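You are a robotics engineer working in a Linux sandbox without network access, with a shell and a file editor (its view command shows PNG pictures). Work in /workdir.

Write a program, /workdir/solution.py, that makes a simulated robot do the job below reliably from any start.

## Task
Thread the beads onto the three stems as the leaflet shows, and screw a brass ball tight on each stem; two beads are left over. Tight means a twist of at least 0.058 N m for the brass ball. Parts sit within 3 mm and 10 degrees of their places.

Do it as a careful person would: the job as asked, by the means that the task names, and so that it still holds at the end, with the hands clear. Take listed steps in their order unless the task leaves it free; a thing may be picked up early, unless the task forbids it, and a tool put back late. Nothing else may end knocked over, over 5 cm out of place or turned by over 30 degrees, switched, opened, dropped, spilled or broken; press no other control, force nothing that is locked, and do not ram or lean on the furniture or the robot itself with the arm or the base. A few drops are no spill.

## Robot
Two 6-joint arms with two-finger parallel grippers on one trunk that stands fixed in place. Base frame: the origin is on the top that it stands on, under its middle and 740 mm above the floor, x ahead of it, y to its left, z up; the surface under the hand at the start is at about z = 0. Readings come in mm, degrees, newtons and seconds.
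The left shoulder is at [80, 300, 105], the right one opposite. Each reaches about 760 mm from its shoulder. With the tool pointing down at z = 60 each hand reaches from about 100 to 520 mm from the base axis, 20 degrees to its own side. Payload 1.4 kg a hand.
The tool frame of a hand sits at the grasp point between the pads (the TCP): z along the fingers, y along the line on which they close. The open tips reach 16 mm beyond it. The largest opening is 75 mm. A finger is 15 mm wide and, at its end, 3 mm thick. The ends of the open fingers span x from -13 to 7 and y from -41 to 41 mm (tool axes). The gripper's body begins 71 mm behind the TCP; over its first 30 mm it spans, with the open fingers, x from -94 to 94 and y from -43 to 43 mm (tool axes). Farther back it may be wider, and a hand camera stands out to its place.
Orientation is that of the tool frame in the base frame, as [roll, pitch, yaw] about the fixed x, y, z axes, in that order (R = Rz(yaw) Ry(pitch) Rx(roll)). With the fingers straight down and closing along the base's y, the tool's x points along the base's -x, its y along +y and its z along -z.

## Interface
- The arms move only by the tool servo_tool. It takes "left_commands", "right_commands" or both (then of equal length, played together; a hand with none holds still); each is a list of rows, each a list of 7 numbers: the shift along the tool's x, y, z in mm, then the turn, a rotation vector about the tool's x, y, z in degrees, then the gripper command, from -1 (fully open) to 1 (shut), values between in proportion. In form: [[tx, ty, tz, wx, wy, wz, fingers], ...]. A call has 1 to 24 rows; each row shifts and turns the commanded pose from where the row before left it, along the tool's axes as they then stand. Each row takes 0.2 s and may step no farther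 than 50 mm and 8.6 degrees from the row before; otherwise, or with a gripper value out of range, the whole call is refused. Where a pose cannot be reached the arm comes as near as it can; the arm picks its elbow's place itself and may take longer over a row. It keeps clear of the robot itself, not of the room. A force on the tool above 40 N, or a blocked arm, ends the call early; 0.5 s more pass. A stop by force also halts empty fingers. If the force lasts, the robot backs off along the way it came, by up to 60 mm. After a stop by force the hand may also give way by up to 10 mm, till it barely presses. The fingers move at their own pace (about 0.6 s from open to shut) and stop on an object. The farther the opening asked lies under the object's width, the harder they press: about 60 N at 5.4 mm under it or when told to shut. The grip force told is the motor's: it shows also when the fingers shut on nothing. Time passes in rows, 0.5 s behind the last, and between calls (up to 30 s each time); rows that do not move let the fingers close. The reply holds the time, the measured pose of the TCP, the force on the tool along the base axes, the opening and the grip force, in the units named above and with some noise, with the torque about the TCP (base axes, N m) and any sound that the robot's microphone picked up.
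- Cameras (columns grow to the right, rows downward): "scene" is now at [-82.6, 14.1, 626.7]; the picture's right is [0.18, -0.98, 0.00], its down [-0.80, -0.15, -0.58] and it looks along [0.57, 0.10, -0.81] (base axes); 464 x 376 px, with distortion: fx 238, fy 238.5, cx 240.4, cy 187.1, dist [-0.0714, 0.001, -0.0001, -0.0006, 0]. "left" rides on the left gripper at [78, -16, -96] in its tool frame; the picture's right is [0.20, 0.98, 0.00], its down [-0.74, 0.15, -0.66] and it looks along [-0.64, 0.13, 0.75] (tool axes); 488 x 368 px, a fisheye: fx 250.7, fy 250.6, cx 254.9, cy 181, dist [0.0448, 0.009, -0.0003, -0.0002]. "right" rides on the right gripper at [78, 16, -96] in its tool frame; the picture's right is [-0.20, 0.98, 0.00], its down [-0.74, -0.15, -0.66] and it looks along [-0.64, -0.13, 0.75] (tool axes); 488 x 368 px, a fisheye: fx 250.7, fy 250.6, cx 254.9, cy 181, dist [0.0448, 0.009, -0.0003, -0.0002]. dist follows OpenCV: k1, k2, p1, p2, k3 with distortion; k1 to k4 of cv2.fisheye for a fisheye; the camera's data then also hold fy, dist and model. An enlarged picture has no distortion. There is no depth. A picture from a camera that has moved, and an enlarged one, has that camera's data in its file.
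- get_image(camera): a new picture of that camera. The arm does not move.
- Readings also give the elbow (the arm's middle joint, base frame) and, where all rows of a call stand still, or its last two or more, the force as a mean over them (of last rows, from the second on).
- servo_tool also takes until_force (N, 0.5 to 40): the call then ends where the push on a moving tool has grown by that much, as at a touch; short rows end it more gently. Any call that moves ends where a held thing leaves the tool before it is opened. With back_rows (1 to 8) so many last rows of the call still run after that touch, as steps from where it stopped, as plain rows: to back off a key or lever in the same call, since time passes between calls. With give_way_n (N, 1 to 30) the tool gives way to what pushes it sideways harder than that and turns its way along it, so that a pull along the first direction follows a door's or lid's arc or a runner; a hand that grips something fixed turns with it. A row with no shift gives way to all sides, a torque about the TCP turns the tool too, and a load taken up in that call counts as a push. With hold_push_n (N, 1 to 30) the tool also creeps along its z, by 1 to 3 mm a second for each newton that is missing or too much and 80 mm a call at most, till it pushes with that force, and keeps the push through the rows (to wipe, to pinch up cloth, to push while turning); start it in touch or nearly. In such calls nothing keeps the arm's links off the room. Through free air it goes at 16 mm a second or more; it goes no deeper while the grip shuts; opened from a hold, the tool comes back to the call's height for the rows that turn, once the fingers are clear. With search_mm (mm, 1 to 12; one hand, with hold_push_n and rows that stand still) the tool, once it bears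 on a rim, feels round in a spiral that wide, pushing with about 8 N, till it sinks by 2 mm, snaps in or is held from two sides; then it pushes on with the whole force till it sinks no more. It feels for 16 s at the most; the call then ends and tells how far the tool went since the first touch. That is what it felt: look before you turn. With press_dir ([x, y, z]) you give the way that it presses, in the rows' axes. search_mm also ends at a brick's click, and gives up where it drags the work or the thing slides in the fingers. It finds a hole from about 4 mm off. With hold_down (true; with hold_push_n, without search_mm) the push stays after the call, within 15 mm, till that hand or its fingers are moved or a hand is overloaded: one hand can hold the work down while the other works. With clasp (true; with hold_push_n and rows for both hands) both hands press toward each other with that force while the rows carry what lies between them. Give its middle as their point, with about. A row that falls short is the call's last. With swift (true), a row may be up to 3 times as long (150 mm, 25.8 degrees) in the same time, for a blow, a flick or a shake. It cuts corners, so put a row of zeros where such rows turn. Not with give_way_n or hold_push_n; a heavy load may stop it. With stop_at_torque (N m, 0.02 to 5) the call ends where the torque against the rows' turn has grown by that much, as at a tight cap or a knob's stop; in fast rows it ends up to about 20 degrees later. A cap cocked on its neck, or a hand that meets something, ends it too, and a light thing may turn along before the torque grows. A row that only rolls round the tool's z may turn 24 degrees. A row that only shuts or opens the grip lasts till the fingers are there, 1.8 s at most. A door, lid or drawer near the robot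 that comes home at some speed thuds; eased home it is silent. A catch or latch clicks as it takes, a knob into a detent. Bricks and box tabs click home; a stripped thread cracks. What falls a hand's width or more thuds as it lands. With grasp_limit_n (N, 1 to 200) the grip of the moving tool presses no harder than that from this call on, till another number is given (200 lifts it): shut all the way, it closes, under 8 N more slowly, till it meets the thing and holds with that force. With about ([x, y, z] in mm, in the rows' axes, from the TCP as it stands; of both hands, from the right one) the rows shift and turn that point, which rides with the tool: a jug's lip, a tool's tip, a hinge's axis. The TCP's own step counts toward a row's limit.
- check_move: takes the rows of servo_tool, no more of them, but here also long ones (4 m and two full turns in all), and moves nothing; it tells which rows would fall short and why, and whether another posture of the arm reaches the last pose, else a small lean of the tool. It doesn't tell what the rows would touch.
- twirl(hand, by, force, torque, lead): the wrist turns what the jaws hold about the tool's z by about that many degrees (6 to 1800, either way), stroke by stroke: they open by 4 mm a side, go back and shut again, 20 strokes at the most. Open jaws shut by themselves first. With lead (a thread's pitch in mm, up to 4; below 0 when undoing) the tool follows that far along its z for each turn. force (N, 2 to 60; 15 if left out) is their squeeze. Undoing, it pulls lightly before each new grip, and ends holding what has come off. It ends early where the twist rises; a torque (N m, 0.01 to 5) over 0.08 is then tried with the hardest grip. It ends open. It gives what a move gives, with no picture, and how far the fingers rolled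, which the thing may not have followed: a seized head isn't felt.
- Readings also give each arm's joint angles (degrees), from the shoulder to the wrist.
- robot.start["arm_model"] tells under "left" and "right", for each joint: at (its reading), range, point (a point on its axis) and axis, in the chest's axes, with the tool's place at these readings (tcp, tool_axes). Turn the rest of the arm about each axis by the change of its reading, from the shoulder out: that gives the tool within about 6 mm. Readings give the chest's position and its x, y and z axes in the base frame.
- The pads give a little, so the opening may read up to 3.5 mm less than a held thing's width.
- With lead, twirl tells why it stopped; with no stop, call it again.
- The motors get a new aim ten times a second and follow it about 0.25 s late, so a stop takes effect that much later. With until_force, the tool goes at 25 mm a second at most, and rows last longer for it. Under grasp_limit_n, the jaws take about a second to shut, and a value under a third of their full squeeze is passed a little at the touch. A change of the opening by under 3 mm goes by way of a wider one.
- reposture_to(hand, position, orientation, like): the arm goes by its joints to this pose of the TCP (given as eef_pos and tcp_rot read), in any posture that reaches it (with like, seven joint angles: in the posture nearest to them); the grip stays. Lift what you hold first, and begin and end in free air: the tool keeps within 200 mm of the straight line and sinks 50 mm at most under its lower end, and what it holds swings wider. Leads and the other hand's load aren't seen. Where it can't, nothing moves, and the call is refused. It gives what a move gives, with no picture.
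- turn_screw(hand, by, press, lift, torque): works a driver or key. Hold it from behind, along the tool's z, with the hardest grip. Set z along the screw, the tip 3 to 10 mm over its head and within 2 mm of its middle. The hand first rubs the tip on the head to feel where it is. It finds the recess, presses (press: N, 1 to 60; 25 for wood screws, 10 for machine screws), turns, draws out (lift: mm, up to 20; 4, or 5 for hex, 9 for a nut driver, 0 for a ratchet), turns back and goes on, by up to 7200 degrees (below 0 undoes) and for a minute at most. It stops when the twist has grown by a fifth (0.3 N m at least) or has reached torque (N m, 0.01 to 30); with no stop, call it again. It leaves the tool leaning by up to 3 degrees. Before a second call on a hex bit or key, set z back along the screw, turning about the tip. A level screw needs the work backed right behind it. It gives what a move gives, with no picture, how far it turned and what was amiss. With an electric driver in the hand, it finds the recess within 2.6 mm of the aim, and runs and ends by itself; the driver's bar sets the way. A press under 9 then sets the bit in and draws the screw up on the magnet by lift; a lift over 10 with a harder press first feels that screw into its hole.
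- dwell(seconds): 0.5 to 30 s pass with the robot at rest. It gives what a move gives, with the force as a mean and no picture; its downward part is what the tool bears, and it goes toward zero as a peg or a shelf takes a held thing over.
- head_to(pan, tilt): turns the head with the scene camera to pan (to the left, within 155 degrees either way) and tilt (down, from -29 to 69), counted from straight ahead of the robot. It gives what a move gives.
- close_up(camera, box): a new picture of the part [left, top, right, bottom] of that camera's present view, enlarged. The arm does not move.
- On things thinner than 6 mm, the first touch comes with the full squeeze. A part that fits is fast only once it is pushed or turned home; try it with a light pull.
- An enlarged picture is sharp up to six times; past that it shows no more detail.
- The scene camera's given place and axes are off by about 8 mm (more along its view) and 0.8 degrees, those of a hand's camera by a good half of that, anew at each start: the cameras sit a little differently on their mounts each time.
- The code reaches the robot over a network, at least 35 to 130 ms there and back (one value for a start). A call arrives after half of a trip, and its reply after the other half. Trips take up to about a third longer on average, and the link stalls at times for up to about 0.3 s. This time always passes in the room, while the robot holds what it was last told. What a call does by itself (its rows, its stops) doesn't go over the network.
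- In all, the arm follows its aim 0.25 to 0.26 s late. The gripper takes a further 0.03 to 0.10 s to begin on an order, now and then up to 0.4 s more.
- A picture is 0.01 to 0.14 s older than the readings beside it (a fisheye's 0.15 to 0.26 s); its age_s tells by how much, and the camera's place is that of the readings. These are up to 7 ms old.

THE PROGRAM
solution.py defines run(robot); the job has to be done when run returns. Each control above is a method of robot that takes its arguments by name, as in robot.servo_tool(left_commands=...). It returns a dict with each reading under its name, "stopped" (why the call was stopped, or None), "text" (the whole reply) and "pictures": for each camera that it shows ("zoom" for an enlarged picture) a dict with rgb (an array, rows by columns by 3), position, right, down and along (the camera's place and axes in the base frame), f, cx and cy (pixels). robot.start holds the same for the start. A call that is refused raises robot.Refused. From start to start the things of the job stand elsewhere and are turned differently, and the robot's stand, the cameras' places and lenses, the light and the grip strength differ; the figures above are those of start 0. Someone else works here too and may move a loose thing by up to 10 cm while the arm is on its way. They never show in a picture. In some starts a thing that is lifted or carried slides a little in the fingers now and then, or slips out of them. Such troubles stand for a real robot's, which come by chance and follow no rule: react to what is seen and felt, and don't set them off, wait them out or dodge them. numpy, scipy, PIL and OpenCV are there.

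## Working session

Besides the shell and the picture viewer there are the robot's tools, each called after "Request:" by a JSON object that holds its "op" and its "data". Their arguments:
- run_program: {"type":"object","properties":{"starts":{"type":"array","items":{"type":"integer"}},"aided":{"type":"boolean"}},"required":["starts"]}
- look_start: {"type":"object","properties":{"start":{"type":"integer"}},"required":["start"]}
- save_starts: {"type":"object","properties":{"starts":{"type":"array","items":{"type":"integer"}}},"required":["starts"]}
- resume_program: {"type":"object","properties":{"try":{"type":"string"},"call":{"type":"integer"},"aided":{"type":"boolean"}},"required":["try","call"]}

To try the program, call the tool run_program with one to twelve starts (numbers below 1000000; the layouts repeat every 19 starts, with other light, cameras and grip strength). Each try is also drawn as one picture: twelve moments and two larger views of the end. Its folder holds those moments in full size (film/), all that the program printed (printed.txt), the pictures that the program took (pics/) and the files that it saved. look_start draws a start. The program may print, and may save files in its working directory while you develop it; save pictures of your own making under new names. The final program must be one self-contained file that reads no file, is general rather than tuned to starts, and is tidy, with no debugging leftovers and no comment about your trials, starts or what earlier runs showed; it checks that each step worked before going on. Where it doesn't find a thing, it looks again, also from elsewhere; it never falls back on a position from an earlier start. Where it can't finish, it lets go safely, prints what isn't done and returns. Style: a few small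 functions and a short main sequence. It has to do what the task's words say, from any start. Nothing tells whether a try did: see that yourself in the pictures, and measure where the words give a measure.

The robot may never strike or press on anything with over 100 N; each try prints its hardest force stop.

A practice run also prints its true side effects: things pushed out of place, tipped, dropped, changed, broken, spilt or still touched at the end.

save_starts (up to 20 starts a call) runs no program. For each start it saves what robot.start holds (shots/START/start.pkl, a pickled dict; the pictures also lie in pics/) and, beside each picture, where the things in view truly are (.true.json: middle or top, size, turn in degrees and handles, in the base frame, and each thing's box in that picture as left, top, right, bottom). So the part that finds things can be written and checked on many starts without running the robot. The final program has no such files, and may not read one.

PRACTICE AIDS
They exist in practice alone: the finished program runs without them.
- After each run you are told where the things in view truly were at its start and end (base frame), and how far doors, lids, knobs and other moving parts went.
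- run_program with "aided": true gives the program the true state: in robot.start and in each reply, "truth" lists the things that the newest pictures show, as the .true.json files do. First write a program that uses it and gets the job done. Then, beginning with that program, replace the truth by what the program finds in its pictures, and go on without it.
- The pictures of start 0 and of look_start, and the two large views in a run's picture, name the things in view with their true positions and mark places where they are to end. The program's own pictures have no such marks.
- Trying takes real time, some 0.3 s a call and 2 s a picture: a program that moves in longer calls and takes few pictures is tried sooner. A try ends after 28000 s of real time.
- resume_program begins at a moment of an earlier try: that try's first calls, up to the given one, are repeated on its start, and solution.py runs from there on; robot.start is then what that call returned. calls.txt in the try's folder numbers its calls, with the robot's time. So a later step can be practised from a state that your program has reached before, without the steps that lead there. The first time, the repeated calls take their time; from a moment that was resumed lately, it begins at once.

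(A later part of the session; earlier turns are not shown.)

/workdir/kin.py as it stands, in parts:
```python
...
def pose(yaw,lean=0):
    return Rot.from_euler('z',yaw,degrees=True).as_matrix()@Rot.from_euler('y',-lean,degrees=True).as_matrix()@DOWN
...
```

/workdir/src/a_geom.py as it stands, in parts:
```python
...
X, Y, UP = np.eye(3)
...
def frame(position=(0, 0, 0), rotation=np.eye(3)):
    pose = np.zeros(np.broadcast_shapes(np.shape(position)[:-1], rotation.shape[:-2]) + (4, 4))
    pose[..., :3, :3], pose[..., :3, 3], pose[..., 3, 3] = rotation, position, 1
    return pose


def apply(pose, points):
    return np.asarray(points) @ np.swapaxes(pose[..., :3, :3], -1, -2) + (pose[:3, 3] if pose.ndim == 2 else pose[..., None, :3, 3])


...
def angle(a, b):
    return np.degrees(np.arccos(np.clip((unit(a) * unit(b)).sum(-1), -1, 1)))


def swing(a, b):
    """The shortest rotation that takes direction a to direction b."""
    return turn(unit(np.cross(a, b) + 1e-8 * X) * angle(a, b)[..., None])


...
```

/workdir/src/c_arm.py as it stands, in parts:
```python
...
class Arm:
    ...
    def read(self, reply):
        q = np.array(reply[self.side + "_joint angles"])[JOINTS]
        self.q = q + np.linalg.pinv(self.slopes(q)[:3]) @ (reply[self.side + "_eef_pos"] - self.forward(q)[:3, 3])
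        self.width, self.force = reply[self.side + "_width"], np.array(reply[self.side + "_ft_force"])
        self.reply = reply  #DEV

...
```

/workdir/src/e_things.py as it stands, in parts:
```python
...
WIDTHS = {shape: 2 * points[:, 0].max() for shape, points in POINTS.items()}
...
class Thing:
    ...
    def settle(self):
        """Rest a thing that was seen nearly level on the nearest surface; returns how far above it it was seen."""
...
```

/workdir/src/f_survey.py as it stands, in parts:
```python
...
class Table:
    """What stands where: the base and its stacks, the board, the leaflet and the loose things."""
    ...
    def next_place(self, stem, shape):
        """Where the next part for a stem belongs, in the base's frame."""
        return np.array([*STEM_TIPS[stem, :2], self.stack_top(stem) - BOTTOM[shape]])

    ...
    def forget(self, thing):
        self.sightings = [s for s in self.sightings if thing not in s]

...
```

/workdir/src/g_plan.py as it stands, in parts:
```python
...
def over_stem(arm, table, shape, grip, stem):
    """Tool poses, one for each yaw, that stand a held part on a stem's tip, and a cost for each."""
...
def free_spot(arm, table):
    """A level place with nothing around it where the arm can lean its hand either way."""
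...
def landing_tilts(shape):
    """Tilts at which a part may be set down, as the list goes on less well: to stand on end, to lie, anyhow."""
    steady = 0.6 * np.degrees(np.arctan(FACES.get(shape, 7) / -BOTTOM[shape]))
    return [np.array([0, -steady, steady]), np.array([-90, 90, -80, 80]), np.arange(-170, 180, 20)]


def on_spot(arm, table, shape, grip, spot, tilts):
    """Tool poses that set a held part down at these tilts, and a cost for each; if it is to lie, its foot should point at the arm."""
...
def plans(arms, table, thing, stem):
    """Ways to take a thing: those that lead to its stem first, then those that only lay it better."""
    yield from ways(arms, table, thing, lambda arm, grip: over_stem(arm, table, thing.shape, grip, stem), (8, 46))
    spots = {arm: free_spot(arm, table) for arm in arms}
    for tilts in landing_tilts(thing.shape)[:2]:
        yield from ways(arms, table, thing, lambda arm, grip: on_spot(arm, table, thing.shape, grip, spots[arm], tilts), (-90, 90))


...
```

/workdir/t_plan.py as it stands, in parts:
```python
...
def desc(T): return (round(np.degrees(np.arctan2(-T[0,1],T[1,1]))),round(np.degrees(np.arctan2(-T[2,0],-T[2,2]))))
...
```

```bash
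cd /workdir && cat src/g_* src/h_* src/i_*
```

```text
# ---------------------------------------------------------------- planning

PAD_MIDDLE = np.array([0, 0, 9.0])  # in the tool's frame
PAD_POINTS = grid(np.arange(-7.5, 9, 1.5), [0], np.arange(9, 18, 1.3))
PAD_MARGINS = (PAD_POINTS @ [[-1, 0, 0.73], [0, 0, 0], [0, -1, -0.73]] + [7, 16, 14.7]).min(1)  # to the pad's nearest edge
LEANS, YAWS = np.arange(-40, 41, 5), np.arange(-180, 180, 10)
SQUEEZE, GAP = 15, 8  # N of grip; mm between a stem's tip and the part that waits above it
STROKE = 120  # degrees by which the hand turns a ball between two grips
SIGHT = unit(np.array([-0.29, 0, 1]))  # the middle of what a hand's camera sees beside the fingers, in the tool's frame
Way = namedtuple("Way", "cost arm tool width")


def hand_points(width):
    """Points on the hand in the tool's frame, and the room that each should keep."""
    fingers = [(x, side * (width / 2 + y), z) for z in (16, 11, 5, -2, -10, -20, -32, -45, -58) for side in (-1, 1)
               for x in np.linspace(7, z - 20.2, int((27 - z) / 14) + 2) for y in (0, np.interp(z, (-70, -10, 16), (30, 8.5, 3.5)))]
    points = np.vstack([fingers, grid(np.linspace(-94, 94, 11), np.linspace(-43, 43, 5), (-71, -101)), grid((-20, 20), (-64, 64), (-71, -85)),
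                        lathe([(32, z) for z in range(-110, -240, -25)], 8) - 44 * X])
    return points, np.interp(points[:, 2], (-30, 16), (6, 1.2))


def room_for(table, tools, width, but=None):
    """By how many mm the hand clears the obstacles at these tool poses, beyond the room that it should keep."""
    points, room = hand_points(width)
    return (table.clearance(apply(tools, points), but) - room).min(-1)


def reach_cost(arm, *poses):
    """A cost that grows as any of these tool poses brings a joint near its limit."""
    q, margin = arm.joints_for(poses[0])
    for pose in poses[1:]:
        margin = np.minimum(margin, arm.joints_for(pose, q)[1])
    return np.where(margin > 3, 12 / np.maximum(margin, 3) + (arm.reach(poses[0]) / 350) ** 2, np.inf)


def way_cost(arm, tools):
    """A cost that grows with the way from where the tool is now."""
    steps = inv(arm.tool()) @ tools
    return norm(steps[..., :3, 3], axis=-1) / 400 + norm(rotvec(steps[..., :3, :3]), axis=-1) / 200


def approach(tools):
    """Tool poses from which the hand looks at a thing and comes down on it."""
    return frame(tools[..., :3, 3] - 15 * tools[..., :3, 2] + 35 * UP, tools[..., :3, :3])


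def grasp_turns(thing):
    """Tool orientations whose fingers close across a thing's hole."""
    axes = thing.pose[:3, :3]
    lead = axes[:, 0] if abs(axes[2, 2]) > 0.99 else axes[:, 2]
    turns = leaning(*grid(YAWS + np.degrees(np.arctan2(lead[1], lead[0])), LEANS).T)
    along = np.abs(turns[:, :, 1] @ axes)
    across = along[:, 2] < (0.55 if thing.shape in ("round", "ball") else 0.15)
    return turns[across & ((along.max(1) > 0.99) | (thing.shape != "cube"))]


def grasp_for(arm, table, thing, rotation):
    """The best place of the pads and opening of the fingers for taking a thing in this orientation."""
    usable = PAD_MARGINS > (-1.6 if thing.shape == "cube" else 2.3)
    tools = frame(thing.centre - PAD_POINTS[usable] @ rotation.T, rotation)
    costs = 0.15 * (7 - PAD_MARGINS[usable]) ** 2
    for spare, penalty in ((14, 0), (6, 4)):
        width = WIDTHS[thing.shape] + spare
        room = np.minimum(room_for(table, tools, width, thing), room_for(table, tools, WIDTHS[thing.shape], thing))
        best = np.argmin(costs + 1e3 * (room < 0))
        if min(room[best], room_for(table, approach(tools[best]), width, thing)) >= 0:
            return Way(costs[best] + penalty, arm, tools[best], width)


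def upright(shape, grip):
    """The tool's pose about a thing that it holds (grip: the thing in the tool's frame), the thing standing on end."""
    if shape != "ball" and grip[2, 2] > 0:
        grip = grip @ frame(rotation=turn(180 * X))
    yaw = yaw_of(inv(grip))
    return frame(rotation=turn(((yaw + 45) % 90 - 45 - yaw if shape == "cube" else -yaw) * UP)) @ inv(grip)


def lean_of(tool):
    return np.degrees(np.arctan2(-tool[2, 0], -tool[2, 2]))


def yaw_of(tool):
    return np.degrees(np.arctan2(-tool[0, 1], tool[1, 1]))


def over_stem(arm, table, shape, grip, stem):
    """Tool poses, one for each yaw, that stand a held part on a stem's tip, and a cost for each."""
    tools = frame(table.tip(stem) - BOTTOM[shape] * UP, table.base[:3, :3] @ turn(YAWS[:, None] * UP)) @ upright(shape, grip)
    lowest = shifted(tools, -THREADED[shape] * UP)
    room = room_for(table, lowest, WIDTHS[shape] + 12, stem)
    costs = reach_cost(arm, lowest, shifted(tools, 40 * UP)) + np.where((room > 3) & (2 < lean_of(tools[0]) < 52), 3 / (1 + np.abs(room)), np.inf)
    endwise = np.abs(tools[:, :3, 1] @ table.base[:3, 0])  # the camera sees the base best from its long side
    return tools, costs + 3 * endwise ** 4 + 3 * (shape == "cube") * (YAWS % 90 != 0)


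def around_ball(table, stem, yaws):
    """Tool poses that have the ball on a stem between the pads."""
    turns = leaning(yaws, 25)
    return frame(table.tip(stem) + 10 * UP - turns @ PAD_MIDDLE, turns)


def best_stroke(arms, table, stem):
    """The arm that turns the ball on a stem best, and the yaw at which its strokes end."""
    tools = around_ball(table, stem, YAWS)
    room = room_for(table, tools, WIDTHS["ball"] + 12, stem)
    costs = np.array([reach_cost(arm, tools) + np.where(room > 2, 3 / (1 + np.abs(room)), np.inf) + way_cost(arm, tools).min() for arm in arms])
    costs = np.lib.stride_tricks.sliding_window_view(costs, STROKE // 10 + 1, axis=1).max(-1)
    side, first = np.unravel_index(costs.argmin(), costs.shape)
    return arms[side], YAWS[first]


def viewpoints(arms, table, place, distance, slant):
    """Arms and tool poses from which a hand's camera sees a place at about this slant, each from a new side."""
    turns, options = leaning(*grid(YAWS[::2], LEANS[::2]).T), []
    for arm in arms:
        tools = frame(place - turns @ (arm.mount()[:3, 3] + distance * SIGHT), turns)
        sights = place - np.arange(30, 130, 10)[:, None] * (turns @ SIGHT)[:, None]
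        free = (room_for(table, tools, 75) > 12) & (table.clearance(sights + 25 * UP).min(1) > 3)
        costs = reach_cost(arm, tools) + way_cost(arm, tools) + np.abs(angle(turns @ SIGHT, -UP) - slant) / 10
        options += zip(costs[free & (costs < np.inf)], itertools.repeat(arm), tools[free & (costs < np.inf)])
    while options:
        _, arm, tool = min(options, key=lambda option: option[0])
        options = [option for option in options if angle(option[2][:3, :3] @ SIGHT, tool[:3, :3] @ SIGHT) > 25]
        yield arm, tool


def free_spot(arm, table):
    """A level place with nothing around it where the arm can lean its hand either way."""
    spots = np.array([(x, y, table.surface([x, y, 0])) for x in range(130, 440, 15) for y in range(-390, 391, 15)], float)
    rings = spots[:, None] + lathe([(radius, 3) for radius in (8, 16, 24, 32)], 16)
    free = (table.clearance(rings) > 2.4).all(1) & (table.clearance(rings - 6 * UP) < 0).all(1)
    crowding = -table.clearance(spots[:, None] + lathe([(60, 25), (90, 40), (120, 40)], 16)).mean(1)
    costs = np.abs(norm((spots - arm.points[0])[:, :2], axis=1) - 240) + 0.1 * norm(spots - table.base[:3, 3], axis=1) + 20 * crowding
    return spots[np.argmin(costs + 1e4 * ~free)]


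def landing_tilts(shape):
    """Tilts at which a part may be set down, as the list goes on less well: to stand on end, to lie, anyhow."""
    steady = 0.6 * np.degrees(np.arctan(FACES.get(shape, 7) / -BOTTOM[shape]))
    return [np.array([0, -steady, steady]), np.array([-90, 90, -80, 80]), np.arange(-170, 180, 20)]


def on_spot(arm, table, shape, grip, spot, tilts):
    """Tool poses that set a held part down at these tilts, and a cost for each; if it is to lie, its foot should point at the arm."""
    poses = frame(rotation=turn(np.outer(tilts, Y))) @ upright(shape, grip)
    heights = 1 - apply(poses @ grip, POINTS[shape])[..., 2].min(1)
    tools = frame(spot + heights[:, None] * UP, turn(YAWS[:, None] * UP)[:, None]) @ poses
    outward = (tools @ grip)[..., :3, 2] @ unit((spot - arm.points[0]) * [1, 1, 0])
    costs = 2 * (tilts % 90 != 0) + 30 * (np.abs(tilts) > 45) * (1 - (outward if shape == "ball" else np.abs(outward)))
    costs = np.where(room_for(table, tools, WIDTHS[shape] + 10) > 0, costs + reach_cost(arm, tools, approach(tools)), np.inf)
    return tools.reshape(-1, 4, 4), costs.ravel()


def ways(arms, table, thing, placings, leans):
    """The ways to take a thing for which placings(arm, grip) offers a pose, roughly the best first."""
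    turns = grasp_turns(thing)
    tools = frame(thing.centre - turns @ PAD_MIDDLE, turns)
    lean = np.array([lean_of(upright(thing.shape, inv(tool) @ thing.pose)) for tool in tools])
    costs = np.where((lean >= leans[0]) & (lean <= leans[1]), np.abs(lean - 24) / 12 + 6 * np.abs(turns[:, :, 1] @ thing.pose[:3, 2]), np.inf)
    options = [option for arm in arms for option in zip(costs + reach_cost(arm, tools, approach(tools)) + way_cost(arm, tools),
                                                        itertools.repeat(arm), turns) if option[0] < np.inf]
    known, found = {}, []
    for cost, arm, rotation in sorted(options, key=lambda option: option[0]):
        key = arm, *np.round(thing.pose[:3, 2] @ rotation * 15)
        way = known.get(key, 0) < np.inf and grasp_for(arm, table, thing, rotation)
        if way and key not in known:
            known[key] = placings(arm, inv(way.tool) @ thing.pose)[1].min()
        if way and known[key] < np.inf:
            found.append(way._replace(cost=way.cost + cost + known[key]))
        if len(found) == 25:
            yield from sorted(found, key=lambda way: way.cost)
            found = []
    yield from sorted(found, key=lambda way: way.cost)


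def plans(arms, table, thing, stem):
    """Ways to take a thing: those that lead to its stem first, then those that only lay it better."""
    yield from ways(arms, table, thing, lambda arm, grip: over_stem(arm, table, thing.shape, grip, stem), (8, 46))
    spots = {arm: free_spot(arm, table) for arm in arms}
    for tilts in landing_tilts(thing.shape)[:2]:
        yield from ways(arms, table, thing, lambda arm, grip: on_spot(arm, table, thing.shape, grip, spots[arm], tilts), (-90, 90))


def route(arm, table, goal):
    """Joint waypoints to goal, over the lowest raised poses that keep the hand and what it holds clear."""
    points = np.vstack([hand_points(arm.width)[0], PAD_MIDDLE + lathe(arc(16, 16, n=5), 8)])

    def raised(q, height):
        tool = arm.tool(q)
        return np.clip(arm.joints_for(shifted(tool, max(height - tool[2, 3], 0) * UP), q)[0], *(arm.limits + [3, -3]).T)

    def room(a, b):
        return table.clearance(apply(arm.tool(np.linspace(a, b, 40)), points)).min()
    options = []
    for height in (0, 80, 120, 160, 190, 220, 260, 300):
        first, second = raised(arm.q, height), raised(goal, height)
        options.append((min(room(first, second), 14) + min(room(arm.q, first), 0) + min(room(second, goal), 0), [first, second, goal]))
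        if options[-1][0] >= 14:
            break
    return max(options, key=lambda option: round(option[0]))[1]


# ---------------------------------------------------------------- moves

SHOULDER = np.eye(6)[1]


class Setback(Exception):
    """A step that didn't work."""


def move(arm, waypoints, pace=40, rest=6):
    stopped = arm.follow(waypoints, pace, rest)
    if stopped:
        raise Setback(stopped)
    if norm((arm.forward(arm.q) - arm.forward(waypoints[-1]))[:3, 3]) > (12 if rest else 35):
        arm.aim_here()
        raise Setback("the arm fell short of its aim")


def travel(arm, table, tool):
    """Go to a tool pose, around the obstacles."""
    goal, margin = arm.joints_for(tool)
    if margin < 0:
        raise Setback("a pose is out of reach")
    arm.aim_here()
    way = route(arm, table, goal)
    for before, q, after in zip([arm.q, *way], way, way[1:]):
        if min(norm(q - before), norm(after - q)) > 1:
            move(arm, [q], rest=0)
    move(arm, [goal])


def straight(arm, tool, pace=12):
    """Go to a tool pose along a straight line."""
    start = arm.tool()
    shares = np.linspace(0, 1, int(norm((tool - start)[:3, 3]) / pace) + 2)[1:, None]
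    poses = frame(start[:3, 3] + shares * (tool - start)[:3, 3], turn(shares * rotvec(tool[:3, :3] @ start[:3, :3].T)) @ start[:3, :3])
    q, margins = arm.joints_for(poses, arm.q)
    if margins.min() < -20:
        raise Setback("a pose is out of reach")
    move(arm, np.clip(q, *arm.limits.T), pace + 1)


def nudge(arm, point, goal, tolerance):
    """Bring a point of the tool to goal, mostly by the wrist, which moves most finely; returns whether it got there."""
    ease = np.array([0.02, 0.01, 0.03, 1, 1, 0])
    for _ in range(5):
        miss = (goal - apply(arm.tool(), point)) / tolerance
        print("   nudge", miss * tolerance)  #DEV
        if norm(miss) < 1:
            return True
        slopes = jacobian(lambda q: apply(arm.tool(q), point) / tolerance, arm.q)
        stopped = arm.creep(ease * (slopes.T @ np.linalg.solve(slopes * ease @ slopes.T + 0.02 * np.eye(3), miss)))
        if stopped:
            raise Setback(stopped)
    return norm((goal - apply(arm.tool(), point)) / tolerance) < 2


def lower(arm, point, height):
    """Lower a point of the tool by the shoulder alone, which keeps it in line, until it is there or something bears it."""
    def step():
        return (height - apply(arm.tool(), point)[2]) / arm.slopes(arm.q)[2, 1] * SHOULDER
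    stopped = arm.follow([arm.q + step()], pace=4, rest=3)
    for _ in range(2):
        print("   lowered", apply(arm.tool(), point)[2] - height, (arm.aim - arm.q - arm.lead(arm.q, 1))[1])  #DEV
        if not stopped and step()[1] > 0.2 and (arm.aim - arm.q - arm.lead(arm.q, 1))[1] < 0.8:
            stopped = arm.creep(step())
    if stopped:
        raise Setback(stopped)


def swivel(arm, table, stem, yaw, **options):
    """Swing the hand about the ball on a stem to this yaw; returns whether the twist rose on the way."""
    yaws = np.linspace(yaw_of(arm.tool()), yaw, int(abs(yaw - yaw_of(arm.tool())) / 6.8) + 2)[1:]
    stopped = arm.follow(arm.joints_for(around_ball(table, stem, yaws), arm.q)[0], **options)
    if stopped and "torque" not in stopped:
        raise Setback(stopped)
    return bool(stopped)


def park(arm, table):
    """Stand aside, out of the other arm's way and of the scene camera's view."""
    side = np.sign(arm.points[0, 1])
    tool = frame([195, 534 * side, 220], leaning(60 * side, 20))
    if norm((arm.tool() - tool)[:3, 3]) > 30:
        travel(arm, table, tool)


def make_way(arms, arm, table):
    park(arms[arm is arms[0]], table)


def can_reach(arm, table, *tools):
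    """Whether the arm can go through these tool poses without meeting the robot itself."""
    first, *others = arm.joints_for(np.array(tools))[0]
    return arm.can_follow([*route(arm, table, first), *others])


def shut_on(arm, shape, squeeze=SQUEEZE):
    """Close the fingers gently and check that a thing of this shape's width is between them."""
    before = arm.width
    arm.set_width(0, grasp_limit_n=squeeze)
    print("   shut", shape, arm.width, arm.reply[arm.side + "_grip_force"])  #DEV
    if not -4.3 < arm.width - WIDTHS[shape] < 2.2:
        arm.set_width(before)
        raise Setback(f"the fingers didn't close on the {shape}")


# ---------------------------------------------------------------- looks

def survey(arms, table):
    """Find the base, the leaflet and the loose things with the scene camera."""
    robot = arms[0].robot
    for arm in arms:
        park(arm, table)
    lens = robot.get_image(camera="scene")["pictures"]["scene"]
    eye = camera_pose(lens) if table.eye is None else table.eye

    def zoom(middle, half):
        return close_up(robot, "scene", lens, apply(inv(eye), middle + grid((-1, 1), (-1, 1), (-1, 1)) * half))
    tiles = [zoom(middle, (125, 185, 0)) for middle in grid((190, 400), (330, 0, -330), [10])]
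    middle = dark_block(plan_view(tiles, eye)[0])
    picture = zoom(middle + 60 * UP, (65, 125, 65))
    found = fit_base(picture, eye, middle, np.zeros(picture["rgb"].shape[:2], np.uint8))
    if not found:
        raise Setback("the base is not to be seen")
    plan, missed = plan_view(tiles, found[1])
    if table.eye is None:
        table.board, table.leaflet = found[0], leaflet_foot(plan, found[0])
    table.base, table.eye = found
    table.note_things(plan, missed | cover(plan, [apply(inv(camera_pose(plan)), limb) for arm in arms for limb in arm.limbs()]))
    print("survey", table.base[:3, 3], rotvec(table.base[:3, :3]), len(table.sightings), [(s[0].kind, s[0].centre.round(), round(s[0].score), round(angle(s[0].pose[:3, 2], UP))) for s in table.sightings])  #DEV
    import os; os.makedirs("fits", exist_ok=True); SHOWN.append("plan"); cv2.imwrite(f"fits/{len(SHOWN):03d}_plan.jpg", plan["rgb"][..., ::-1])  #DEV


def visit(arms, table, place, distance, slant, count=1):
    """Bring a hand's camera to so many viewpoints of a place, one after the other; yields the arm."""
    for arm, tool in viewpoints(arms, table, place, distance, slant):
        make_way(arms, arm, table)
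        if can_reach(arm, table, tool):
            travel(arm, table, tool)
            yield arm
            count -= 1
        if not count:
            return


def search(arms, table, kind):
    """Go over the table with the hands' cameras until a part of this kind is seen; returns those that are."""
    for place in sorted(grid((160, 320, 480), range(-340, 341, 170), [10]), key=lambda place: norm(place - table.base[:3, 3])):
        for arm in visit(arms, table, place, 330, 20):
            table.note_things(*plan_view([hand_picture(arm, place + grid((-80, 80), (-85, 85), [0]), 12)], arm.camera()))
            if table.loose(kind):
                return table.loose(kind)
    raise Setback(f"no {' '.join(kind)} is to be seen")


def calibrate(arm, table):
    """Learn how the arm's readings err, from its own fingertips and from the base seen from several sides."""
    side = np.sign(arm.points[0, 1])
    travel(arm, table, frame([300, 300 * side, 220], leaning(0, 40)))
    mounts = views = 0
    for width in (70, 50, 60, 40):
        if mounts < 2:
            arm.set_width(width)
            mounts += calibrate_mount(arm)
    for yaw, distance, height, lean in ((50, 120, 200, 25), (75, 170, 130, 35), (20, 100, 210, 20), (45, 20, 200, 25), (35, 140, 190, 30), (60, 90, 200, 25)):
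        tool = frame(table.base[:3, 3] + turn(-side * yaw * UP) @ [-distance, 0, height], leaning(-side * yaw, lean))
        if views < 4 and arm.joints_for(tool)[1] > 3:
            travel(arm, table, tool)
            views += calibrate_on_base(arm, table.base, (20, 8, 3, 2) if views else (70, 25, 8, 3, 2), table.threaded())
    print("calibrated", arm.side, mounts, views, arm.errors)  #DEV
    if not mounts or views < 3:
        raise Setback(f"the {arm.side} hand's camera doesn't make out its fingers and the base")


def sight_base(arm, table):
    """Check that the base is where it was, and correct the arm's errors by it."""
    hiding = table.threaded() + ([apply(arm.tool() @ arm.held.pose, 1.15 * POINTS[arm.held.shape])] if arm.held else [])
    if not any(calibrate_on_base(arm, table.base, reaches, hiding) for reaches in ((16, 8, 3, 2), (6, 3, 2), (30, 12, 6, 3, 2))):
        raise Setback("the base is not where it was")


def look_at(arm, table, thing):
    """Renew a thing's sighting from close by; returns it and how far above its resting place the hand sees it."""
    picture, camera = hand_picture(arm, [thing.centre], 35), arm.camera()
    scale, hidden = picture["f"] / apply(inv(camera), thing.centre)[2], finger_mask(arm, picture)
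    seen = [(on_plane(picture, camera, middle, thing.centre[2]), colour) for colour, mask in colour_masks(picture, scale).items()
            for middle in patches(mask & (hidden == 0), scale)]
    place, colour = min([s for s in seen if norm(s[0] - thing.centre) < 25], default=(thing.centre, thing.kind[0]),
                        key=lambda s: norm(s[0] - thing.centre) + 25 * (thing.kind not in kinds_like(s[1])))
    places = [place] + [thing.centre] * bool(norm(place - thing.centre) > 4)
    levels = sorted({table.surface(p) for p in place + lathe([(0, 0), (20, 0)], 8)}, key=lambda level: abs(level + 10 - thing.centre[2]))
    kinds = kinds_like("yellow" if colour == "brass" else colour)
    things = recognise(picture, camera, hidden, {kind: resting_poses(kind[1], camera[:3, 3], places, levels) for kind in kinds}, ON_TABLE)
    sketch(picture, camera, things[0], "look", len(seen), things[0].centre - thing.centre, round(angle(things[0].pose[:3, 2], UP)), [(" ".join(t.kind), round(t.score)) for t in things])  #DEV
    CHECK(arm, things[0], "look", thing)  #DEV
    table.forget(thing)
    if things[0].score < CLEAR:
        raise Setback(f"the {' '.join(thing.kind)} is no longer where it was")
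    rise = things[0].settle()
    table.add(things)
    return things, np.clip(rise, -3, 4)


def look_in_hand(arm):
    """Measure anew how the held part lies between the pads, where it can only slide and turn about their line."""
    held = arm.held
    picture, camera = hand_picture(arm, [apply(arm.tool(), held.centre)], 24), arm.mount()
    near = int(camera[1, 3] > 0)
    hidden = cv2.dilate(cover(picture, [apply(inv(camera), solids(arm.width)[near]) for solids in (fingertips, finger_roots)]), np.ones((7, 7)))
    rotation, play = held.pose[:3, :3], 3
    if held.shape == "cube":
        rotation, play = rotation @ swing(np.round(rotation[1] * 0.75), rotation[1]), 1
    centres = (held.centre + np.outer((0, -3.5, 3.5), unit(held.centre - camera[:3, 3]))) * [1, 0, 1] + 0.2 * Y
    guesses = frame(centres[:, None], turn(np.outer(sorted(range(-64, 65, 8), key=abs), Y)) @ rotation).reshape(-1, 4, 4)
    thing = recognise(picture, camera, hidden, {held.kind: guesses}, (4, 0.3, 4, play, 15, play))[0]
    CHECK(arm, thing, "hand", held)  #DEV
    sketch(picture, camera, thing, "in hand", round(thing.score), thing.centre, "moved", thing.centre - held.centre, round(angle(thing.pose[:3, 2], held.pose[:3, 2]), 1))  #DEV
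    if thing.score < CLEAR:
        raise Setback(f"the {' '.join(held.kind)} is not to be seen between the fingers")
    arm.held = thing


def on_stem(arm, table, kind, place):
    """The part that the hand's camera sees near a place on a stem, or None; both are in the base's frame."""
    picture, camera = hand_picture(arm, [apply(table.base, place)], 24), inv(table.base) @ arm.camera()
    guesses = frame(place, RESTING[kind[1]][:15 if kind[1] == "cube" else 1])
    thing = recognise(picture, camera, finger_mask(arm, picture), {kind: guesses}, (1.5, 1.5, 3, 6, 6, 20))[0]
    sketch(picture, camera, thing, "on stem", round(thing.score), thing.centre - place)  #DEV
    return thing if thing.score > 1.5 * CLEAR else None
def sketch(picture, camera, thing, tag, *values):  #DEV
    pose = inv(camera) @ thing.pose; none = np.zeros(picture["rgb"].shape[:2], np.uint8)  #DEV
    pixels = np.vstack([outline(picture, points, pose, none, 6)[1] for points, _ in features(thing.shape, pose)])  #DEV
    DEBUG[:] = [pixels, np.ones(len(pixels))]; show(picture, tag, *values)  #DEV
def CHECK(*a): pass  #DEV
```

```bash
cd /workdir && cat src/j_* devlog.py sb.py
```

```text
# ---------------------------------------------------------------- the job

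ATTEMPTS = 6
TIGHT = 0.08  # N m of twist at which a stroke ends


def choose(arms, table, things, stem):
    """One of these things and the best way to take it, with the other arm parked; the way is None if there is none."""
    for thing in things:
        for way in itertools.islice(plans(arms, table, thing, stem), 100):
            make_way(arms, way.arm, table)
            if can_reach(way.arm, table, approach(way.tool), way.tool):
                return thing, way
    return things[0], None


def go_to_part(arms, table, kind, stem):
    """Bring a hand above a loose part of this kind, seen from there; returns the part, the way to take it and its rise."""
    seen, rise = [], 0
    for _ in range(8):
        things = sorted(table.loose(kind) or search(arms, table, kind), key=lambda thing: thing not in seen)
        thing, way = choose(arms, table, things, stem)
        if not way and thing in seen:
            raise Setback(f"there is no way to take the {' '.join(kind)}")
        if not way:
            for arm in visit(arms, table, thing.centre, 180, 40):
                seen, rise = look_at(arm, table, thing)
            continue
        print("  plan", thing.centre, round(angle(thing.pose[:3, 2], UP)), way.arm.side, round(way.cost, 1), np.round([yaw_of(way.tool), lean_of(way.tool)]), apply(inv(way.tool), thing.centre), way.width)  #DEV
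        step = inv(way.arm.tool()) @ approach(way.tool)
        if thing in seen and norm(step[:3, 3]) < 20 and norm(rotvec(step[:3, :3])) < 25:
            return thing, way, rise
        way.arm.set_width(WIDTHS[thing.shape] + 14)
        travel(way.arm, table, approach(way.tool))
        seen, rise = look_at(way.arm, table, thing)
    raise Setback(f"the {' '.join(kind)} doesn't come into clear view")


def come_down(arm, tool, point, tolerance):
    """Go down to a tool pose near the table, the last millimetres slowly."""
    straight(arm, shifted(tool, 5 * UP))
    nudge(arm, point, apply(tool, point) + 5 * UP, np.array([tolerance, tolerance, 4]))
    nudge(arm, point, apply(tool, point), np.array([tolerance, tolerance, 1]))


def grasp(table, thing, way, rise):
    """Take a thing and lift it clear."""
    arm, tool = way.arm, shifted(way.tool, rise * UP)
    if abs(arm.width - way.width) > 2:
        arm.set_width(way.width)
    if norm((arm.tool() - approach(tool))[:3, 3]) > 6:
        straight(arm, approach(tool), 20)
    come_down(arm, tool, apply(inv(way.tool), thing.centre), 1.6)
    grip = inv(arm.tool()) @ shifted(thing.pose, rise * UP)
    shut_on(arm, thing.shape)
    arm.held = Thing(thing.kind, grip)
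    table.forget(thing)
    straight(arm, approach(tool))
    look_in_hand(arm)


def let_go(arm, spare):
    arm.set_width(WIDTHS[arm.held.shape] + spare)
    arm.held = None


def set_down(arm, table):
    """Put the held part on a free spot, on end if that can be done."""
    held, spot = arm.held, free_spot(arm, table)
    for tilts in landing_tilts(held.shape):
        tools, costs = on_spot(arm, table, held.shape, held.pose, spot, tilts)
        for tool in tools[np.argsort(costs)[:min(np.isfinite(costs).sum(), 20)]]:
            if can_reach(arm, table, approach(tool), tool):
                print("  set down", spot, round(angle((tool @ held.pose)[:3, 2], UP)), np.round([yaw_of(tool), lean_of(tool)]))  #DEV
                travel(arm, table, approach(tool))
                come_down(arm, tool, held.centre, 5)
                let_go(arm, 10)
                straight(arm, approach(tool))
                return table.add([Thing(held.kind, tool @ held.pose, CLEAR)])
    raise Setback(f"there is no way to set the {' '.join(held.kind)} down")


def fetch(arms, table, kind, stem):
    """Take a part so that it can go onto a stem, by way of the table if it lies badly; returns the arm that holds it."""
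    for _ in range(4):
        thing, way, rise = go_to_part(arms, table, kind, stem)
        grasp(table, thing, way, rise)
        if over_stem(way.arm, table, thing.shape, way.arm.held.pose, stem)[1].min() < np.inf:
            return way.arm
        set_down(way.arm, table)
    raise Setback(f"the {' '.join(kind)} won't stand on end")


def mouth(arm):
    """The lower end of the held part's hole, in the tool's frame."""
    return apply(arm.held.pose, BOTTOM[arm.held.shape] * np.sign((arm.tool() @ arm.held.pose)[2, 2]) * UP)


def line_up(arm, table, stem, offset):
    """Bring the held part's hole just above a stem's tip, so that the shoulder's arc leads onto it; returns whether it did."""
    tip = table.tip(stem)
    tools, costs = over_stem(arm, table, arm.held.shape, arm.held.pose, stem)
    if costs.min() == np.inf:
        raise Setback(f"the {' '.join(arm.held.kind)} lies askew in the fingers")
    tool = tools[np.argmin(costs + way_cost(arm, tools) / 2)]
    print("  hover", np.round([yaw_of(tool), lean_of(tool)]))  #DEV
    travel(arm, table, shifted(tool, (max(STEM_TIPS[:, 2]) + 20 - tip[2]) * UP))
    sight_base(arm, table)
    straight(arm, shifted(tool, GAP * UP))
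    sight_base(arm, table)
    look_in_hand(arm)
    point = mouth(arm) + offset * unit(arm.held.centre - arm.mount()[:3, 3])
    at, arc_way = apply(arm.tool(), point), jacobian(lambda q: apply(arm.tool(q), point), arm.q)[:, 1]
    goal = tip - 1.5 * UP + arc_way * (at[2] - tip[2] + 1.5) / arc_way[2]
    print("   tilt", round(angle((arm.tool() @ arm.held.pose)[:3, 2], UP), 1), "gap", round(at[2] - tip[2], 1))  #DEV
    level = abs((arm.tool() @ arm.held.pose)[2, 2]) > 0.995
    return level and at[2] > tip[2] + 2 and norm(goal - at) < 9 and nudge(arm, point, goal, np.array([0.6, 0.6, 20]))


def thread(arm, table, stem):
    """Lower the held part over a stem; where it meets the tip, try nearer to the camera and farther from it."""
    tip, depth, offsets = table.tip(stem), THREADED[arm.held.shape], [0, -2, 2]
    for _ in range(5):
        if offsets and line_up(arm, table, stem, offsets[0]):
            lower(arm, mouth(arm), tip[2] - depth)
            look_in_hand(arm)
            miss = apply(arm.tool(), mouth(arm)) - tip
            print("   threaded", miss, round(angle((arm.tool() @ arm.held.pose)[:3, 2], UP), 1))  #DEV
            if norm(miss[:2]) < 4 and miss[2] < -0.6 * depth and abs((arm.tool() @ arm.held.pose)[2, 2]) > 0.96:
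                return
            straight(arm, shifted(arm.tool(), (2 * GAP - miss[2]) * UP), 6)
            offsets.pop(0)
    raise Setback(f"the {' '.join(arm.held.kind)} doesn't go onto its stem")


def note_on_stem(lookers, table, kind, stem):
    """Add a part to a stem's stack if one of these arms sees it there; returns whether one did."""
    place = table.next_place(stem, kind[1])
    for arm in lookers:
        thing = on_stem(arm, table, kind, place + 3.5 * UP * (kind == BALL))
        if thing:
            table.stacks[stem].append(Thing(kind, frame(place, thing.pose[:3, :3])))
            return True
    return False


def put_on_stem(arms, table, again, kind, stem):
    """Take a part, put it on its stem and see that it is there."""
    def others():
        return visit(arms, table, apply(table.base, table.next_place(stem, kind[1])), 180, 45, 2)
    if again and note_on_stem(others(), table, kind, stem):
        return
    arm = fetch(arms, table, kind, stem)
    thread(arm, table, stem)
    let_go(arm, 12)
    straight(arm, shifted(arm.tool(), 35 * UP))
    if not note_on_stem(itertools.chain([arm], others()), table, kind, stem):
        raise Setback(f"the {' '.join(kind)} is not on its stem")


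def turn_until_tight(arm, table, stem, end):
    """Turn the ball between the fingers clockwise, stroke by stroke, until two strokes in a row end early on the twist."""
    firm = 0
    for stroke in range(36):
        swivel(arm, table, stem, end + STROKE)
        print("   stroke", stroke, apply(arm.tool(), PAD_MIDDLE) - table.tip(stem), arm.aim - arm.q)  #DEV
        shut_on(arm, "ball", SQUEEZE + 2 * max(stroke - 22, 0))
        try:
            rose = swivel(arm, table, stem, end, stop_at_torque=TIGHT)
        finally:
            print("   turned", round(end + STROKE - yaw_of(arm.tool())), apply(arm.tool(), PAD_MIDDLE) - table.tip(stem), arm.reply[arm.side + "_ft_torque"])  #DEV
            arm.set_width(WIDTHS["ball"] + 11)
        firm = firm + 1 if rose and yaw_of(arm.tool()) > end + STROKE - 45 else 0
        if firm == 2:
            return
    raise Setback("the brass ball doesn't get tight")


def tighten(arms, table, again, kind, stem):
    """Screw the ball on a stem tight and see that it bears on the beads."""
    arm, end = best_stroke(arms, table, stem)
    tools = around_ball(table, stem, end + np.arange(0, STROKE + 1, 10))
    tool = tools[np.argmin(np.abs(tools[:, :3, 1] @ table.base[:3, 0]))]
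    print("  strokes", arm.side, end, round(yaw_of(tool)))  #DEV
    make_way(arms, arm, table)
    arm.set_width(WIDTHS["ball"] + 11)
    travel(arm, table, shifted(tool, 50 * UP))
    sight_base(arm, table)
    straight(arm, shifted(tool, 22 * UP))
    sight_base(arm, table)
    straight(arm, tool)
    turn_until_tight(arm, table, stem, end)
    swivel(arm, table, stem, yaw_of(tool))
    straight(arm, shifted(tool, 30 * UP))
    sight_base(arm, table)
    place = table.stacks[stem][-1].centre
    ball = on_stem(arm, table, kind, place)
    if not ball or ball.centre[2] > place[2] + 2.5:
        raise Setback("the brass ball doesn't bear on the beads")


def get_ready(arms, table, again):
    """Find everything and learn the arms' errors."""
    if table.eye is None:
        arms[0].robot.head_to(pan=(0, 10, -10)[again % 3], tilt=58)
    survey(arms, table)
    for arm in arms:
        calibrate(arm, table)
        park(arm, table)


def clear_hands(arms, table):
    """Lift the hands, see how things stand, and put down what is still held."""
    for arm in arms:
        if arm.held and arm.width < WIDTHS[arm.held.shape] - 6:
            let_go(arm, 14)
        if arm.tool()[2, 3] < 180:
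            straight(arm, shifted(arm.tool(), 30 * UP))
    if table.eye is not None:
        survey(arms, table)
    for arm in arms:
        if arm.held:
            set_down(arm, table)


def persist(arms, table, step, *what):
    """Carry out a step, anew after each setback; returns whether it was done."""
    for again in range(ATTEMPTS):
        try:
            STEP(arms, table, step, what, again)  #DEV
            if again:
                clear_hands(arms, table)
            step(arms, table, again, *what)
            return True
        except (Setback, arms[0].robot.Refused) as why:
            print("Setback:", why)
    return False


def stand_clear(arms, table, again):
    """Put down what is still held and park both hands."""
    if any(arm.held or arm.tool()[2, 3] < 150 for arm in arms):
        clear_hands(arms, table)
    for arm in arms:
        park(arm, table)


def run(robot):
    arms, table = [Arm(robot, side) for side in ("left", "right")], Table()
    steps = [(put_on_stem, kind, stem) for stem in range(3) for kind in STACKS[stem]]
    steps += [(step, BALL, stem) for stem in (2, 0, 1) for step in (put_on_stem, tighten)]  # the lowest first, for room
    steps = CUT(steps)  #DEV
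    if persist(arms, table, get_ready):
        while steps and persist(arms, table, *steps[0]):
            steps.pop(0)
    persist(arms, table, stand_clear)
    for step, kind, stem in steps:
        print("Not done: the", *kind, "is not", "tight on" if step is tighten else "on", "the", ("left", "middle", "right")[stem], "stem")
def STEP(*a): pass  #DEV
def CUT(steps): return steps  #DEV
# ---- practice-only recording wrapper ----
import builtins as _b, pickle as _pk, time as _t, traceback as _tb
_out=None
def print(*a,**k):
    global _out
    if _out is None: _out=open('log.txt','w')
    _b.print(*a,**k,file=_out);_out.flush()
    if a and str(a[0]).startswith(('Setback','Not done')): _b.print(W['n']-2,' '.join(map(str,a[1:]))[:75])
class _Rec:
    def __init__(s,r):
        s._r=r;s.start=r.start;s.Refused=r.Refused;s.n=0;s.f=open('calls.pkl','wb');s._put('start',{},r.start)
    def _put(s,name,k,r):
        d={a:b for a,b in r.items() if a!='pictures'}
        d['pictures']={c:{a:b for a,b in p.items() if a!='rgb'} for c,p in r.get('pictures',{}).items()}
        _pk.dump((s.n,name,k,d),s.f);s.f.flush()
    def __getattr__(s,name):
        f=getattr(s._r,name)
        def g(**k):
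            r=f(**k);s.n+=1;s.truth=r.get('truth',[]);s._put(name,k,r)
            for l in r.get('text','').splitlines():
                if 'sound' in l.lower() or 'heard' in l.lower() or 'microphone' in l.lower(): print('   SOUND',l)
            return r
        return g
_run=run
def run(robot):
    global REC
    t=_t.time();REC=_Rec(robot)
    try: _run(REC)
    except Exception: print(_tb.format_exc());_b.print(_tb.format_exc()[-600:])
    _b.print('real s',round(_t.time()-t),_t.strftime('%H:%M:%S'))
import sys,glob
n=int(sys.argv[2]) if len(sys.argv)>2 else 6
for f in sorted(glob.glob(f'runs/{sys.argv[1]}*/log.txt')):
    L=[l.rstrip()[:170] for l in open(f) if not l.startswith(('STATE','survey')) and 'check_move' not in l];last=-1
    print('=====',f.split('/')[1],[l for l in L if l.startswith('STEP')][-1:])
    for i,l in enumerate(L):
        if l.startswith(('Setback','Traceback')):
            print('\n'.join(L[max(last+1,i-n):i+1+(12 if l[0]=='T' else 0)]));print();last=i
```

```bash
cd /workdir && cat t_plan.py data.py load.py mkresume.py t_sur.py; ls runs | tail -20; ls shots | head -30
```

```text
exec(open('data.py').read())
class R: start=pickle.load(open('shots/0/start.pkl','rb'))
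arms=[Arm(R,s) for s in ('left','right')]
LAY=pickle.load(open('layouts.pkl','rb'))
def world(k):
    p=pickle.load(open(f'shots/{k}/start.pkl','rb'))['pictures']['scene'];pl,_=plan_view([p],camera_pose(p));m=dark_block(pl)
    B=np.array([min((315,265),key=lambda x:abs(x-m[0]-7)),min((55,5,-45,-95,-145),key=lambda y:abs(y-m[1])),0.])
    tb=Table(frame(B),frame(B+[198,0,0]));rng=np.random.default_rng(k)
    for t in LAY[k]:
        if any(w in t['name'] for w in ('base','board','leaflet')): continue
        kind=tuple(t['name'].split()[:2]);yaw=t['yaw'] if t['tilt']%180==0 or kind[1]=='cube' else rng.uniform(0,360)
        if kind[1]=='disc' and t['tilt']%180: 
            d=np.subtract(t['centre'],B+[34,0,0]);yaw=(0 if d[0]>0 else 180) if abs(d[0])>127 else 90*np.sign(d[1])
        th=Thing(kind,frame(np.array(t['centre'])+3.5*UP*(kind==BALL),turn(yaw*UP)@turn(min(t['tilt'],180-t['tilt'])*Y)),99)
        if t['tilt']%180==0: tb.settle(th,th.centre+1e4*UP)
        tb.sightings.append([th])
    return tb
def desc(T): return (round(np.degrees(np.arctan2(-T[0,1],T[1,1]))),round(np.degrees(np.arctan2(-T[2,0],-T[2,2]))))
def one(k):
    tb=world(k);out=[];t0=time.time()
    for stem,kind in [(s,x) for s in range(3) for x in STACKS[s]]+[(s,BALL) for s in (2,0,1)]:
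        L=tb.loose(kind)
        if not L and kind==BALL: L=[Thing(BALL,frame([150,0,16.3]),99)];tb.sightings.append(L)
        if L:
            th=L[0]
            for it in range(4):
                w,aside=next(plans(arms,tb,th,stem),(None,None));tb.forget(th)
                if not w or w.cost>6 or aside or it:
                    s=f"  {kind} {th.centre} tilt {angle(th.pose[:3,2],UP):.0f}"
                    if w:
                        g=inv(w.tool)@th.pose;P,pc=aside(w.arm,g) if aside else over_stem(w.arm,tb,th.shape,g,stem);P=P[pc.argmin()]
                        s+=f" cost {w.cost:.1f} {w.arm.side} {desc(w.tool)} {apply(inv(w.tool),th.centre)} w{w.width-WIDTHS[th.shape]:.0f} -> {desc(P)}"+(f" aside {(P@g)[:3,3]}" if aside else '')
                    out.append(s if w else s+' NONE')
                if not aside: break
                th=Thing(kind,P@g,99)
                if abs(th.pose[2,2])>0.85: th.pose=frame(th.centre,swing(th.pose[:3,2]*np.sign(th.pose[2,2]),UP)@th.pose[:3,:3])
                tb.settle(th,th.centre+1e4*UP);tb.sightings.append([th])
        tb.stacks[stem].append(Thing(kind,tb.next_place(stem,kind[1])))
    print(k,round(time.time()-t0),'\n'.join(out),flush=True)
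if __name__=='__main__':
    from multiprocessing import Pool
    cv2.setNumThreads(1);Pool(2).map(one,[int(a) for a in sys.argv[1:]] or range(19),1)
from load import *
from mont import mont
import build,time,sys
exec(build.source());np.set_printoptions(precision=2,suppress=True,linewidth=200)
def looks():
    out=[]
    for run in sorted(glob.glob('runs/015*')):
        T=[eval(l) for l in open(run+'/log.txt') if l.startswith('{')]
        P=[p for p in pics(run) if p['kind']=='zoom' and p['cam']!='scene'][2:]
        out+=[(rgb(p),t) for p,t in zip(P,T)]
    return out
def tiles(run): return [rgb(p) for p in pics(run) if p['kind']=='zoom' and p['cam']=='scene']
import pickle,glob,cv2,numpy as np,os
def calls(run):
    out=[]
    with open(run+'/calls.pkl','rb') as f:
        while True:
            try: out.append(pickle.load(f))
            except Exception: break
    return out
def pics(run):
    """list of pictures (with rgb, reply, args) in call order"""
    files={}
    C=calls(run);out=[]
    allf=sorted(glob.glob(run+'/pics/*.png'),key=lambda f:int(os.path.basename(f).split('_')[0]))
    later=[f for f in allf if not os.path.basename(f).startswith('000_')]
    k=0;last={}
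    for n,name,a,r in C:
        last={**last,**r};r=last
        for c,p in r['pictures'].items():
            p=dict(p)
            if name=='start': f=f'{run}/pics/000_{c}.png'
            else: f=later[k];k+=1
            p.update(file=f,n=n,cam=a.get('camera',c),reply=r,args=a,kind=c);out.append(p)
    return out
def rgb(p):
    if 'rgb' not in p: p['rgb']=cv2.imread(p['file'])[...,::-1].copy()
    return p
"""python3 mkresume.py runs/020_start1 ball -> dev/_resume.py (restores arms and table of that moment)"""
import sys,pickle,base64,zlib,load,numpy as np
run,tag=sys.argv[1:3];S=pickle.load(open(f'{run}/states/{tag}.pkl','rb'));C=load.calls(run)
start=C[0][3];start.pop('truth',None);last={}
for n,_,_,r in C:
    if n<=S['n']: last={**last,**{k:v for k,v in r.items() if k.startswith(('left_','right_','time'))}}
first=pickle.load(open(f'{run}/states/0_0.pkl','rb'))['table']['base'] if 'base0' not in S else S['base0']
def plain(x):
    if isinstance(x,np.ndarray): return ('__a',x.tolist())
    if isinstance(x,np.generic): return x.item()
    if isinstance(x,dict): return {k:plain(v) for k,v in x.items()}
    if isinstance(x,(list,tuple)): return type(x)(plain(v) for v in x)
    return x
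blob=base64.b64encode(zlib.compress(pickle.dumps(plain((start,last,S,first))))).decode()
open('dev/_resume.py','w').write(f'BLOB="{blob}"\n'+'''
def restore(robot):
    import zlib
    def full(x):
        if isinstance(x,tuple) and len(x)==2 and isinstance(x[0],str) and x[0]=='__a': return np.array(x[1])
        if isinstance(x,dict): return {k:full(v) for k,v in x.items()}
        if isinstance(x,(list,tuple)): return type(x)(full(v) for v in x)
        return x
    start,last,S,first=full(pickle.loads(zlib.decompress(base64.b64decode(BLOB))))
    for c,p in start['pictures'].items(): p['rgb']=np.zeros((376,464,3) if c=='scene' else (368,488,3),np.uint8)
    robot.start=start;robot.n=S['n'];arms=[Arm(robot,s) for s in ('left','right')]
    for a,d in zip(arms,S['arms']):
        a.read(last)
        for k,v in d.items(): setattr(a,k,v)
        a.held=a.held and Thing(*a.held)
    t=Table(S['table']['base'],S['table']['leaflet'])
    for k,v in S['table'].items(): setattr(t,k,v)
    t.stacks=[[Thing(*x) for x in s] for s in S['stacks']];t.sightings=[[Thing(*x) for x in s] for s in S['sightings']]
    W['table']=t;W['base0']=first
    return arms,t
''')
print('call',S['n'])
exec(open('data.py').read())
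LAY=pickle.load(open('layouts.pkl','rb'))
def one(run):
    T=tiles(run)[:6];C=camera_pose(T[0]);t0=time.time()
    plan,missed=plan_view(T,C);m=dark_block(plan)
    p=min(T,key=lambda p:norm(project(p,apply(inv(C),m))-[232,190]))
    base,C2=fit_base(p,C,m,np.zeros((380,464),np.uint8))
    plan,missed=plan_view(T,C2);im=plan['rgb'][...,::-1].copy();P=camera_pose(plan)
    tb=Table(base,leaflet_foot(plan,base));tb.note_things(plan,missed)
    px=lambda x:np.int32(project(plan,apply(inv(P),x)))
    cv2.polylines(im,[px(apply(tb.leaflet,[[0,-216,0],[0,216,0]]))],True,(0,0,255),3)
    L=LAY[int(run.split('start')[1])%19];B=np.array([min((315,265),key=lambda x:abs(x-base[0,3])),min((55,5,-45,-95,-145),key=lambda y:abs(y-base[1,3])),0]);out=[];E=[]
    for s in tb.sightings:
        c=apply(inv(base),s[0].centre)+B;t=min(L,key=lambda t:norm(c-t['centre']));e=c-t['centre']
        cv2.putText(im,s[0].shape[:4]+str(round(s[0].score)),px(s[0].centre)+[-40,-25],0,1.2,(255,0,255),3)
        if norm(e)<15: E.append(e)
        if ' '.join(s[0].kind) not in t['name'] or norm(e[:2])>3 or s[0].score-s[1].score<5: out.append(f"  {t['name']} {t['tilt']} {e} {[(x.kind[1],round(x.score),round(angle(x.pose[:3,2],UP))) for x in s]} {s[0].kind[0]} {c}")
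    print(run,len(tb.sightings),len(L),apply(inv(base),tb.leaflet[:3,3]),np.median(np.abs(E),0),round(time.time()-t0),'\n'+'\n'.join(out),flush=True)
    return im
from multiprocessing import Pool
cv2.setNumThreads(1);show=lambda *a:0
mont(Pool(2).map(one,sorted(glob.glob('runs/015*')+glob.glob('runs/007*'))),'v/a.png',3,0.3)
015_start49
015_start50
015_start52
016_start18
017_start18
018_start0
018_start1
018_start11
018_start3
019_start0
019_start1
019_start11
019_start3
020_start0
020_start1
020_start11
020_start3
021_start1
022_start1
023_start1
0
1
10
11
12
13
14
15
16
17
18
2
3
4
5
6
7
8
9
```

```bash
cd /workdir && python3 - <<'E'
s=open('t_plan.py').read()
s=s.replace("tb=Table(frame(B),frame(B+[198,0,0]));","tb=Table();tb.base=tb.board=frame(B);tb.leaflet=frame(B+[198,0,0]);")
s=s.replace("if t['tilt']%180==0: tb.settle(th,th.centre+1e4*UP)","if t['tilt']%180==0: th.settle()")
a=s.index("                w,aside=next(");b=s.index("        tb.stacks[stem].append")
s=s[:a]+'''                w=next(plans(arms,tb,th,stem),None);tb.forget(th)
                s=f"  {kind} {th.centre} tilt {angle(th.pose[:3,2],UP):.0f}"
                if not w: out.append(s+' NONE');break
                g=inv(w.tool)@th.pose;P,pc=over_stem(w.arm,tb,th.shape,g,stem);aside=pc.min()==np.inf
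                if aside:
                    spot=free_spot(w.arm,tb)
                    for tilts in landing_tilts(th.shape):
                        P,pc=on_spot(w.arm,tb,th.shape,g,spot,tilts)
                        if pc.min()<np.inf: break
                P=P[pc.argmin()]
                if w.cost>8 or aside or it:
                    out.append(s+f" cost {w.cost:.1f} {w.arm.side} {desc(w.tool)} {apply(inv(w.tool),th.centre)} w{w.width-WIDTHS[th.shape]:.0f} -> {desc(P)}"+(f" aside {(P@g)[:3,3]}" if aside else ''))
                if not aside: break
                th=Thing(kind,P@g,99)
                if abs(th.pose[2,2])>0.85: th.pose=frame(th.centre,swing(th.pose[:3,2]*np.sign(th.pose[2,2]),UP)@th.pose[:3,:3])
                th.settle();tb.sightings.append([th])
'''+s[b:]
s=s.replace("Thing(kind,tb.next_place(stem,kind[1]))","Thing(kind,frame(tb.next_place(stem,kind[1])))")
open('t_plan.py','w').write(s)
s=open('mkresume.py').read()
s=s.replace("t=Table(S['table']['base'],S['table']['leaflet'])","t=Table()")
open('mkresume.py','w').write(s)
E
time timeout 560 python3 t_plan.py 2>&1 | cut -c1-190
```

```text
0 12 
1 20   ('white', 'cube') [314. 367.   8.] tilt 90 cost 15.1 left (11, 30) [ 4.5 -0.  14.2] w14 -> (50, -35) aside [130.    90.    11.09]
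  ('white', 'cube') [130.   90.    7.9] tilt 0 cost 5.1 left (-40, 25) [ 1.5  0.  11.6] w14 -> (0, 25)
2 22   ('white', 'cube') [295. 318.   8.] tilt 90 cost 11.8 left (-54, 40) [ 3.   0.  11.6] w14 -> (140, -25) aside [280.   390.    11.09]
  ('white', 'cube') [280.  390.    7.9] tilt 0 cost 5.3 left (-40, 30) [ 1.5  0.  11.6] w14 -> (0, 30)
  ('blue', 'cube') [281.  222.   19.9] tilt 0 cost 8.7 left (-34, 25) [ 4.5  0.  10.3] w14 -> (0, 25)
3 24   ('white', 'disc') [392.   -14.    17.45] tilt 0 cost 8.3 right (89, 25) [ 4.5  0.  12.9] w14 -> (10, 25)
4 18 
5 20   ('white', 'cube') [236. 266.   8.] tilt 90 cost 15.6 left (-27, 25) [-1.5 -0.  14.2] w14 -> (140, -40) aside [280.   390.    11.09]
  ('white', 'cube') [280.  390.    7.9] tilt 0 cost 6.6 left (-40, 40) [ 3.  -0.  11.6] w14 -> (0, 40)
6 21 
7 15 
8 20 
9 16 
10 16 
11 18   ('yellow', 'barrel') [ 405. -400.    8.] tilt 87 NONE
13 19 
12 28   ('teal', 'round') [ 200. -137.   10.] tilt 44 cost 11.2 right (90, -15) [-3.   0.  12.9] w6 -> (20, 29)
14 20   ('orange', 'disc') [255.    45.    17.45] tilt 0 cost 8.0 left (-20, 30) [ 4.5  0.  12.9] w14 -> (-30, 30)
  ('teal', 'barrel') [ 194. -342.    8.] tilt 87 cost 8.2 right (130, -35) [-3.  0.  9.] w14 -> (120, 36) aside [145.   -75.    14.67]
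  ('teal', 'barrel') [145.   -75.    12.45] tilt 0 cost 3.2 right (20, 25) [-1.5  0.   9. ] w14 -> (20, 25)
15 17   ('white', 'cube') [277.  307.    7.9] tilt 0 cost 10.0 left (68, 30) [ 6.  -0.  14.2] w14 -> (0, 30)
16 16 
17 18 
18 17 
real	3m10.336s
user	5m59.255s
sys	0m3.929s
```

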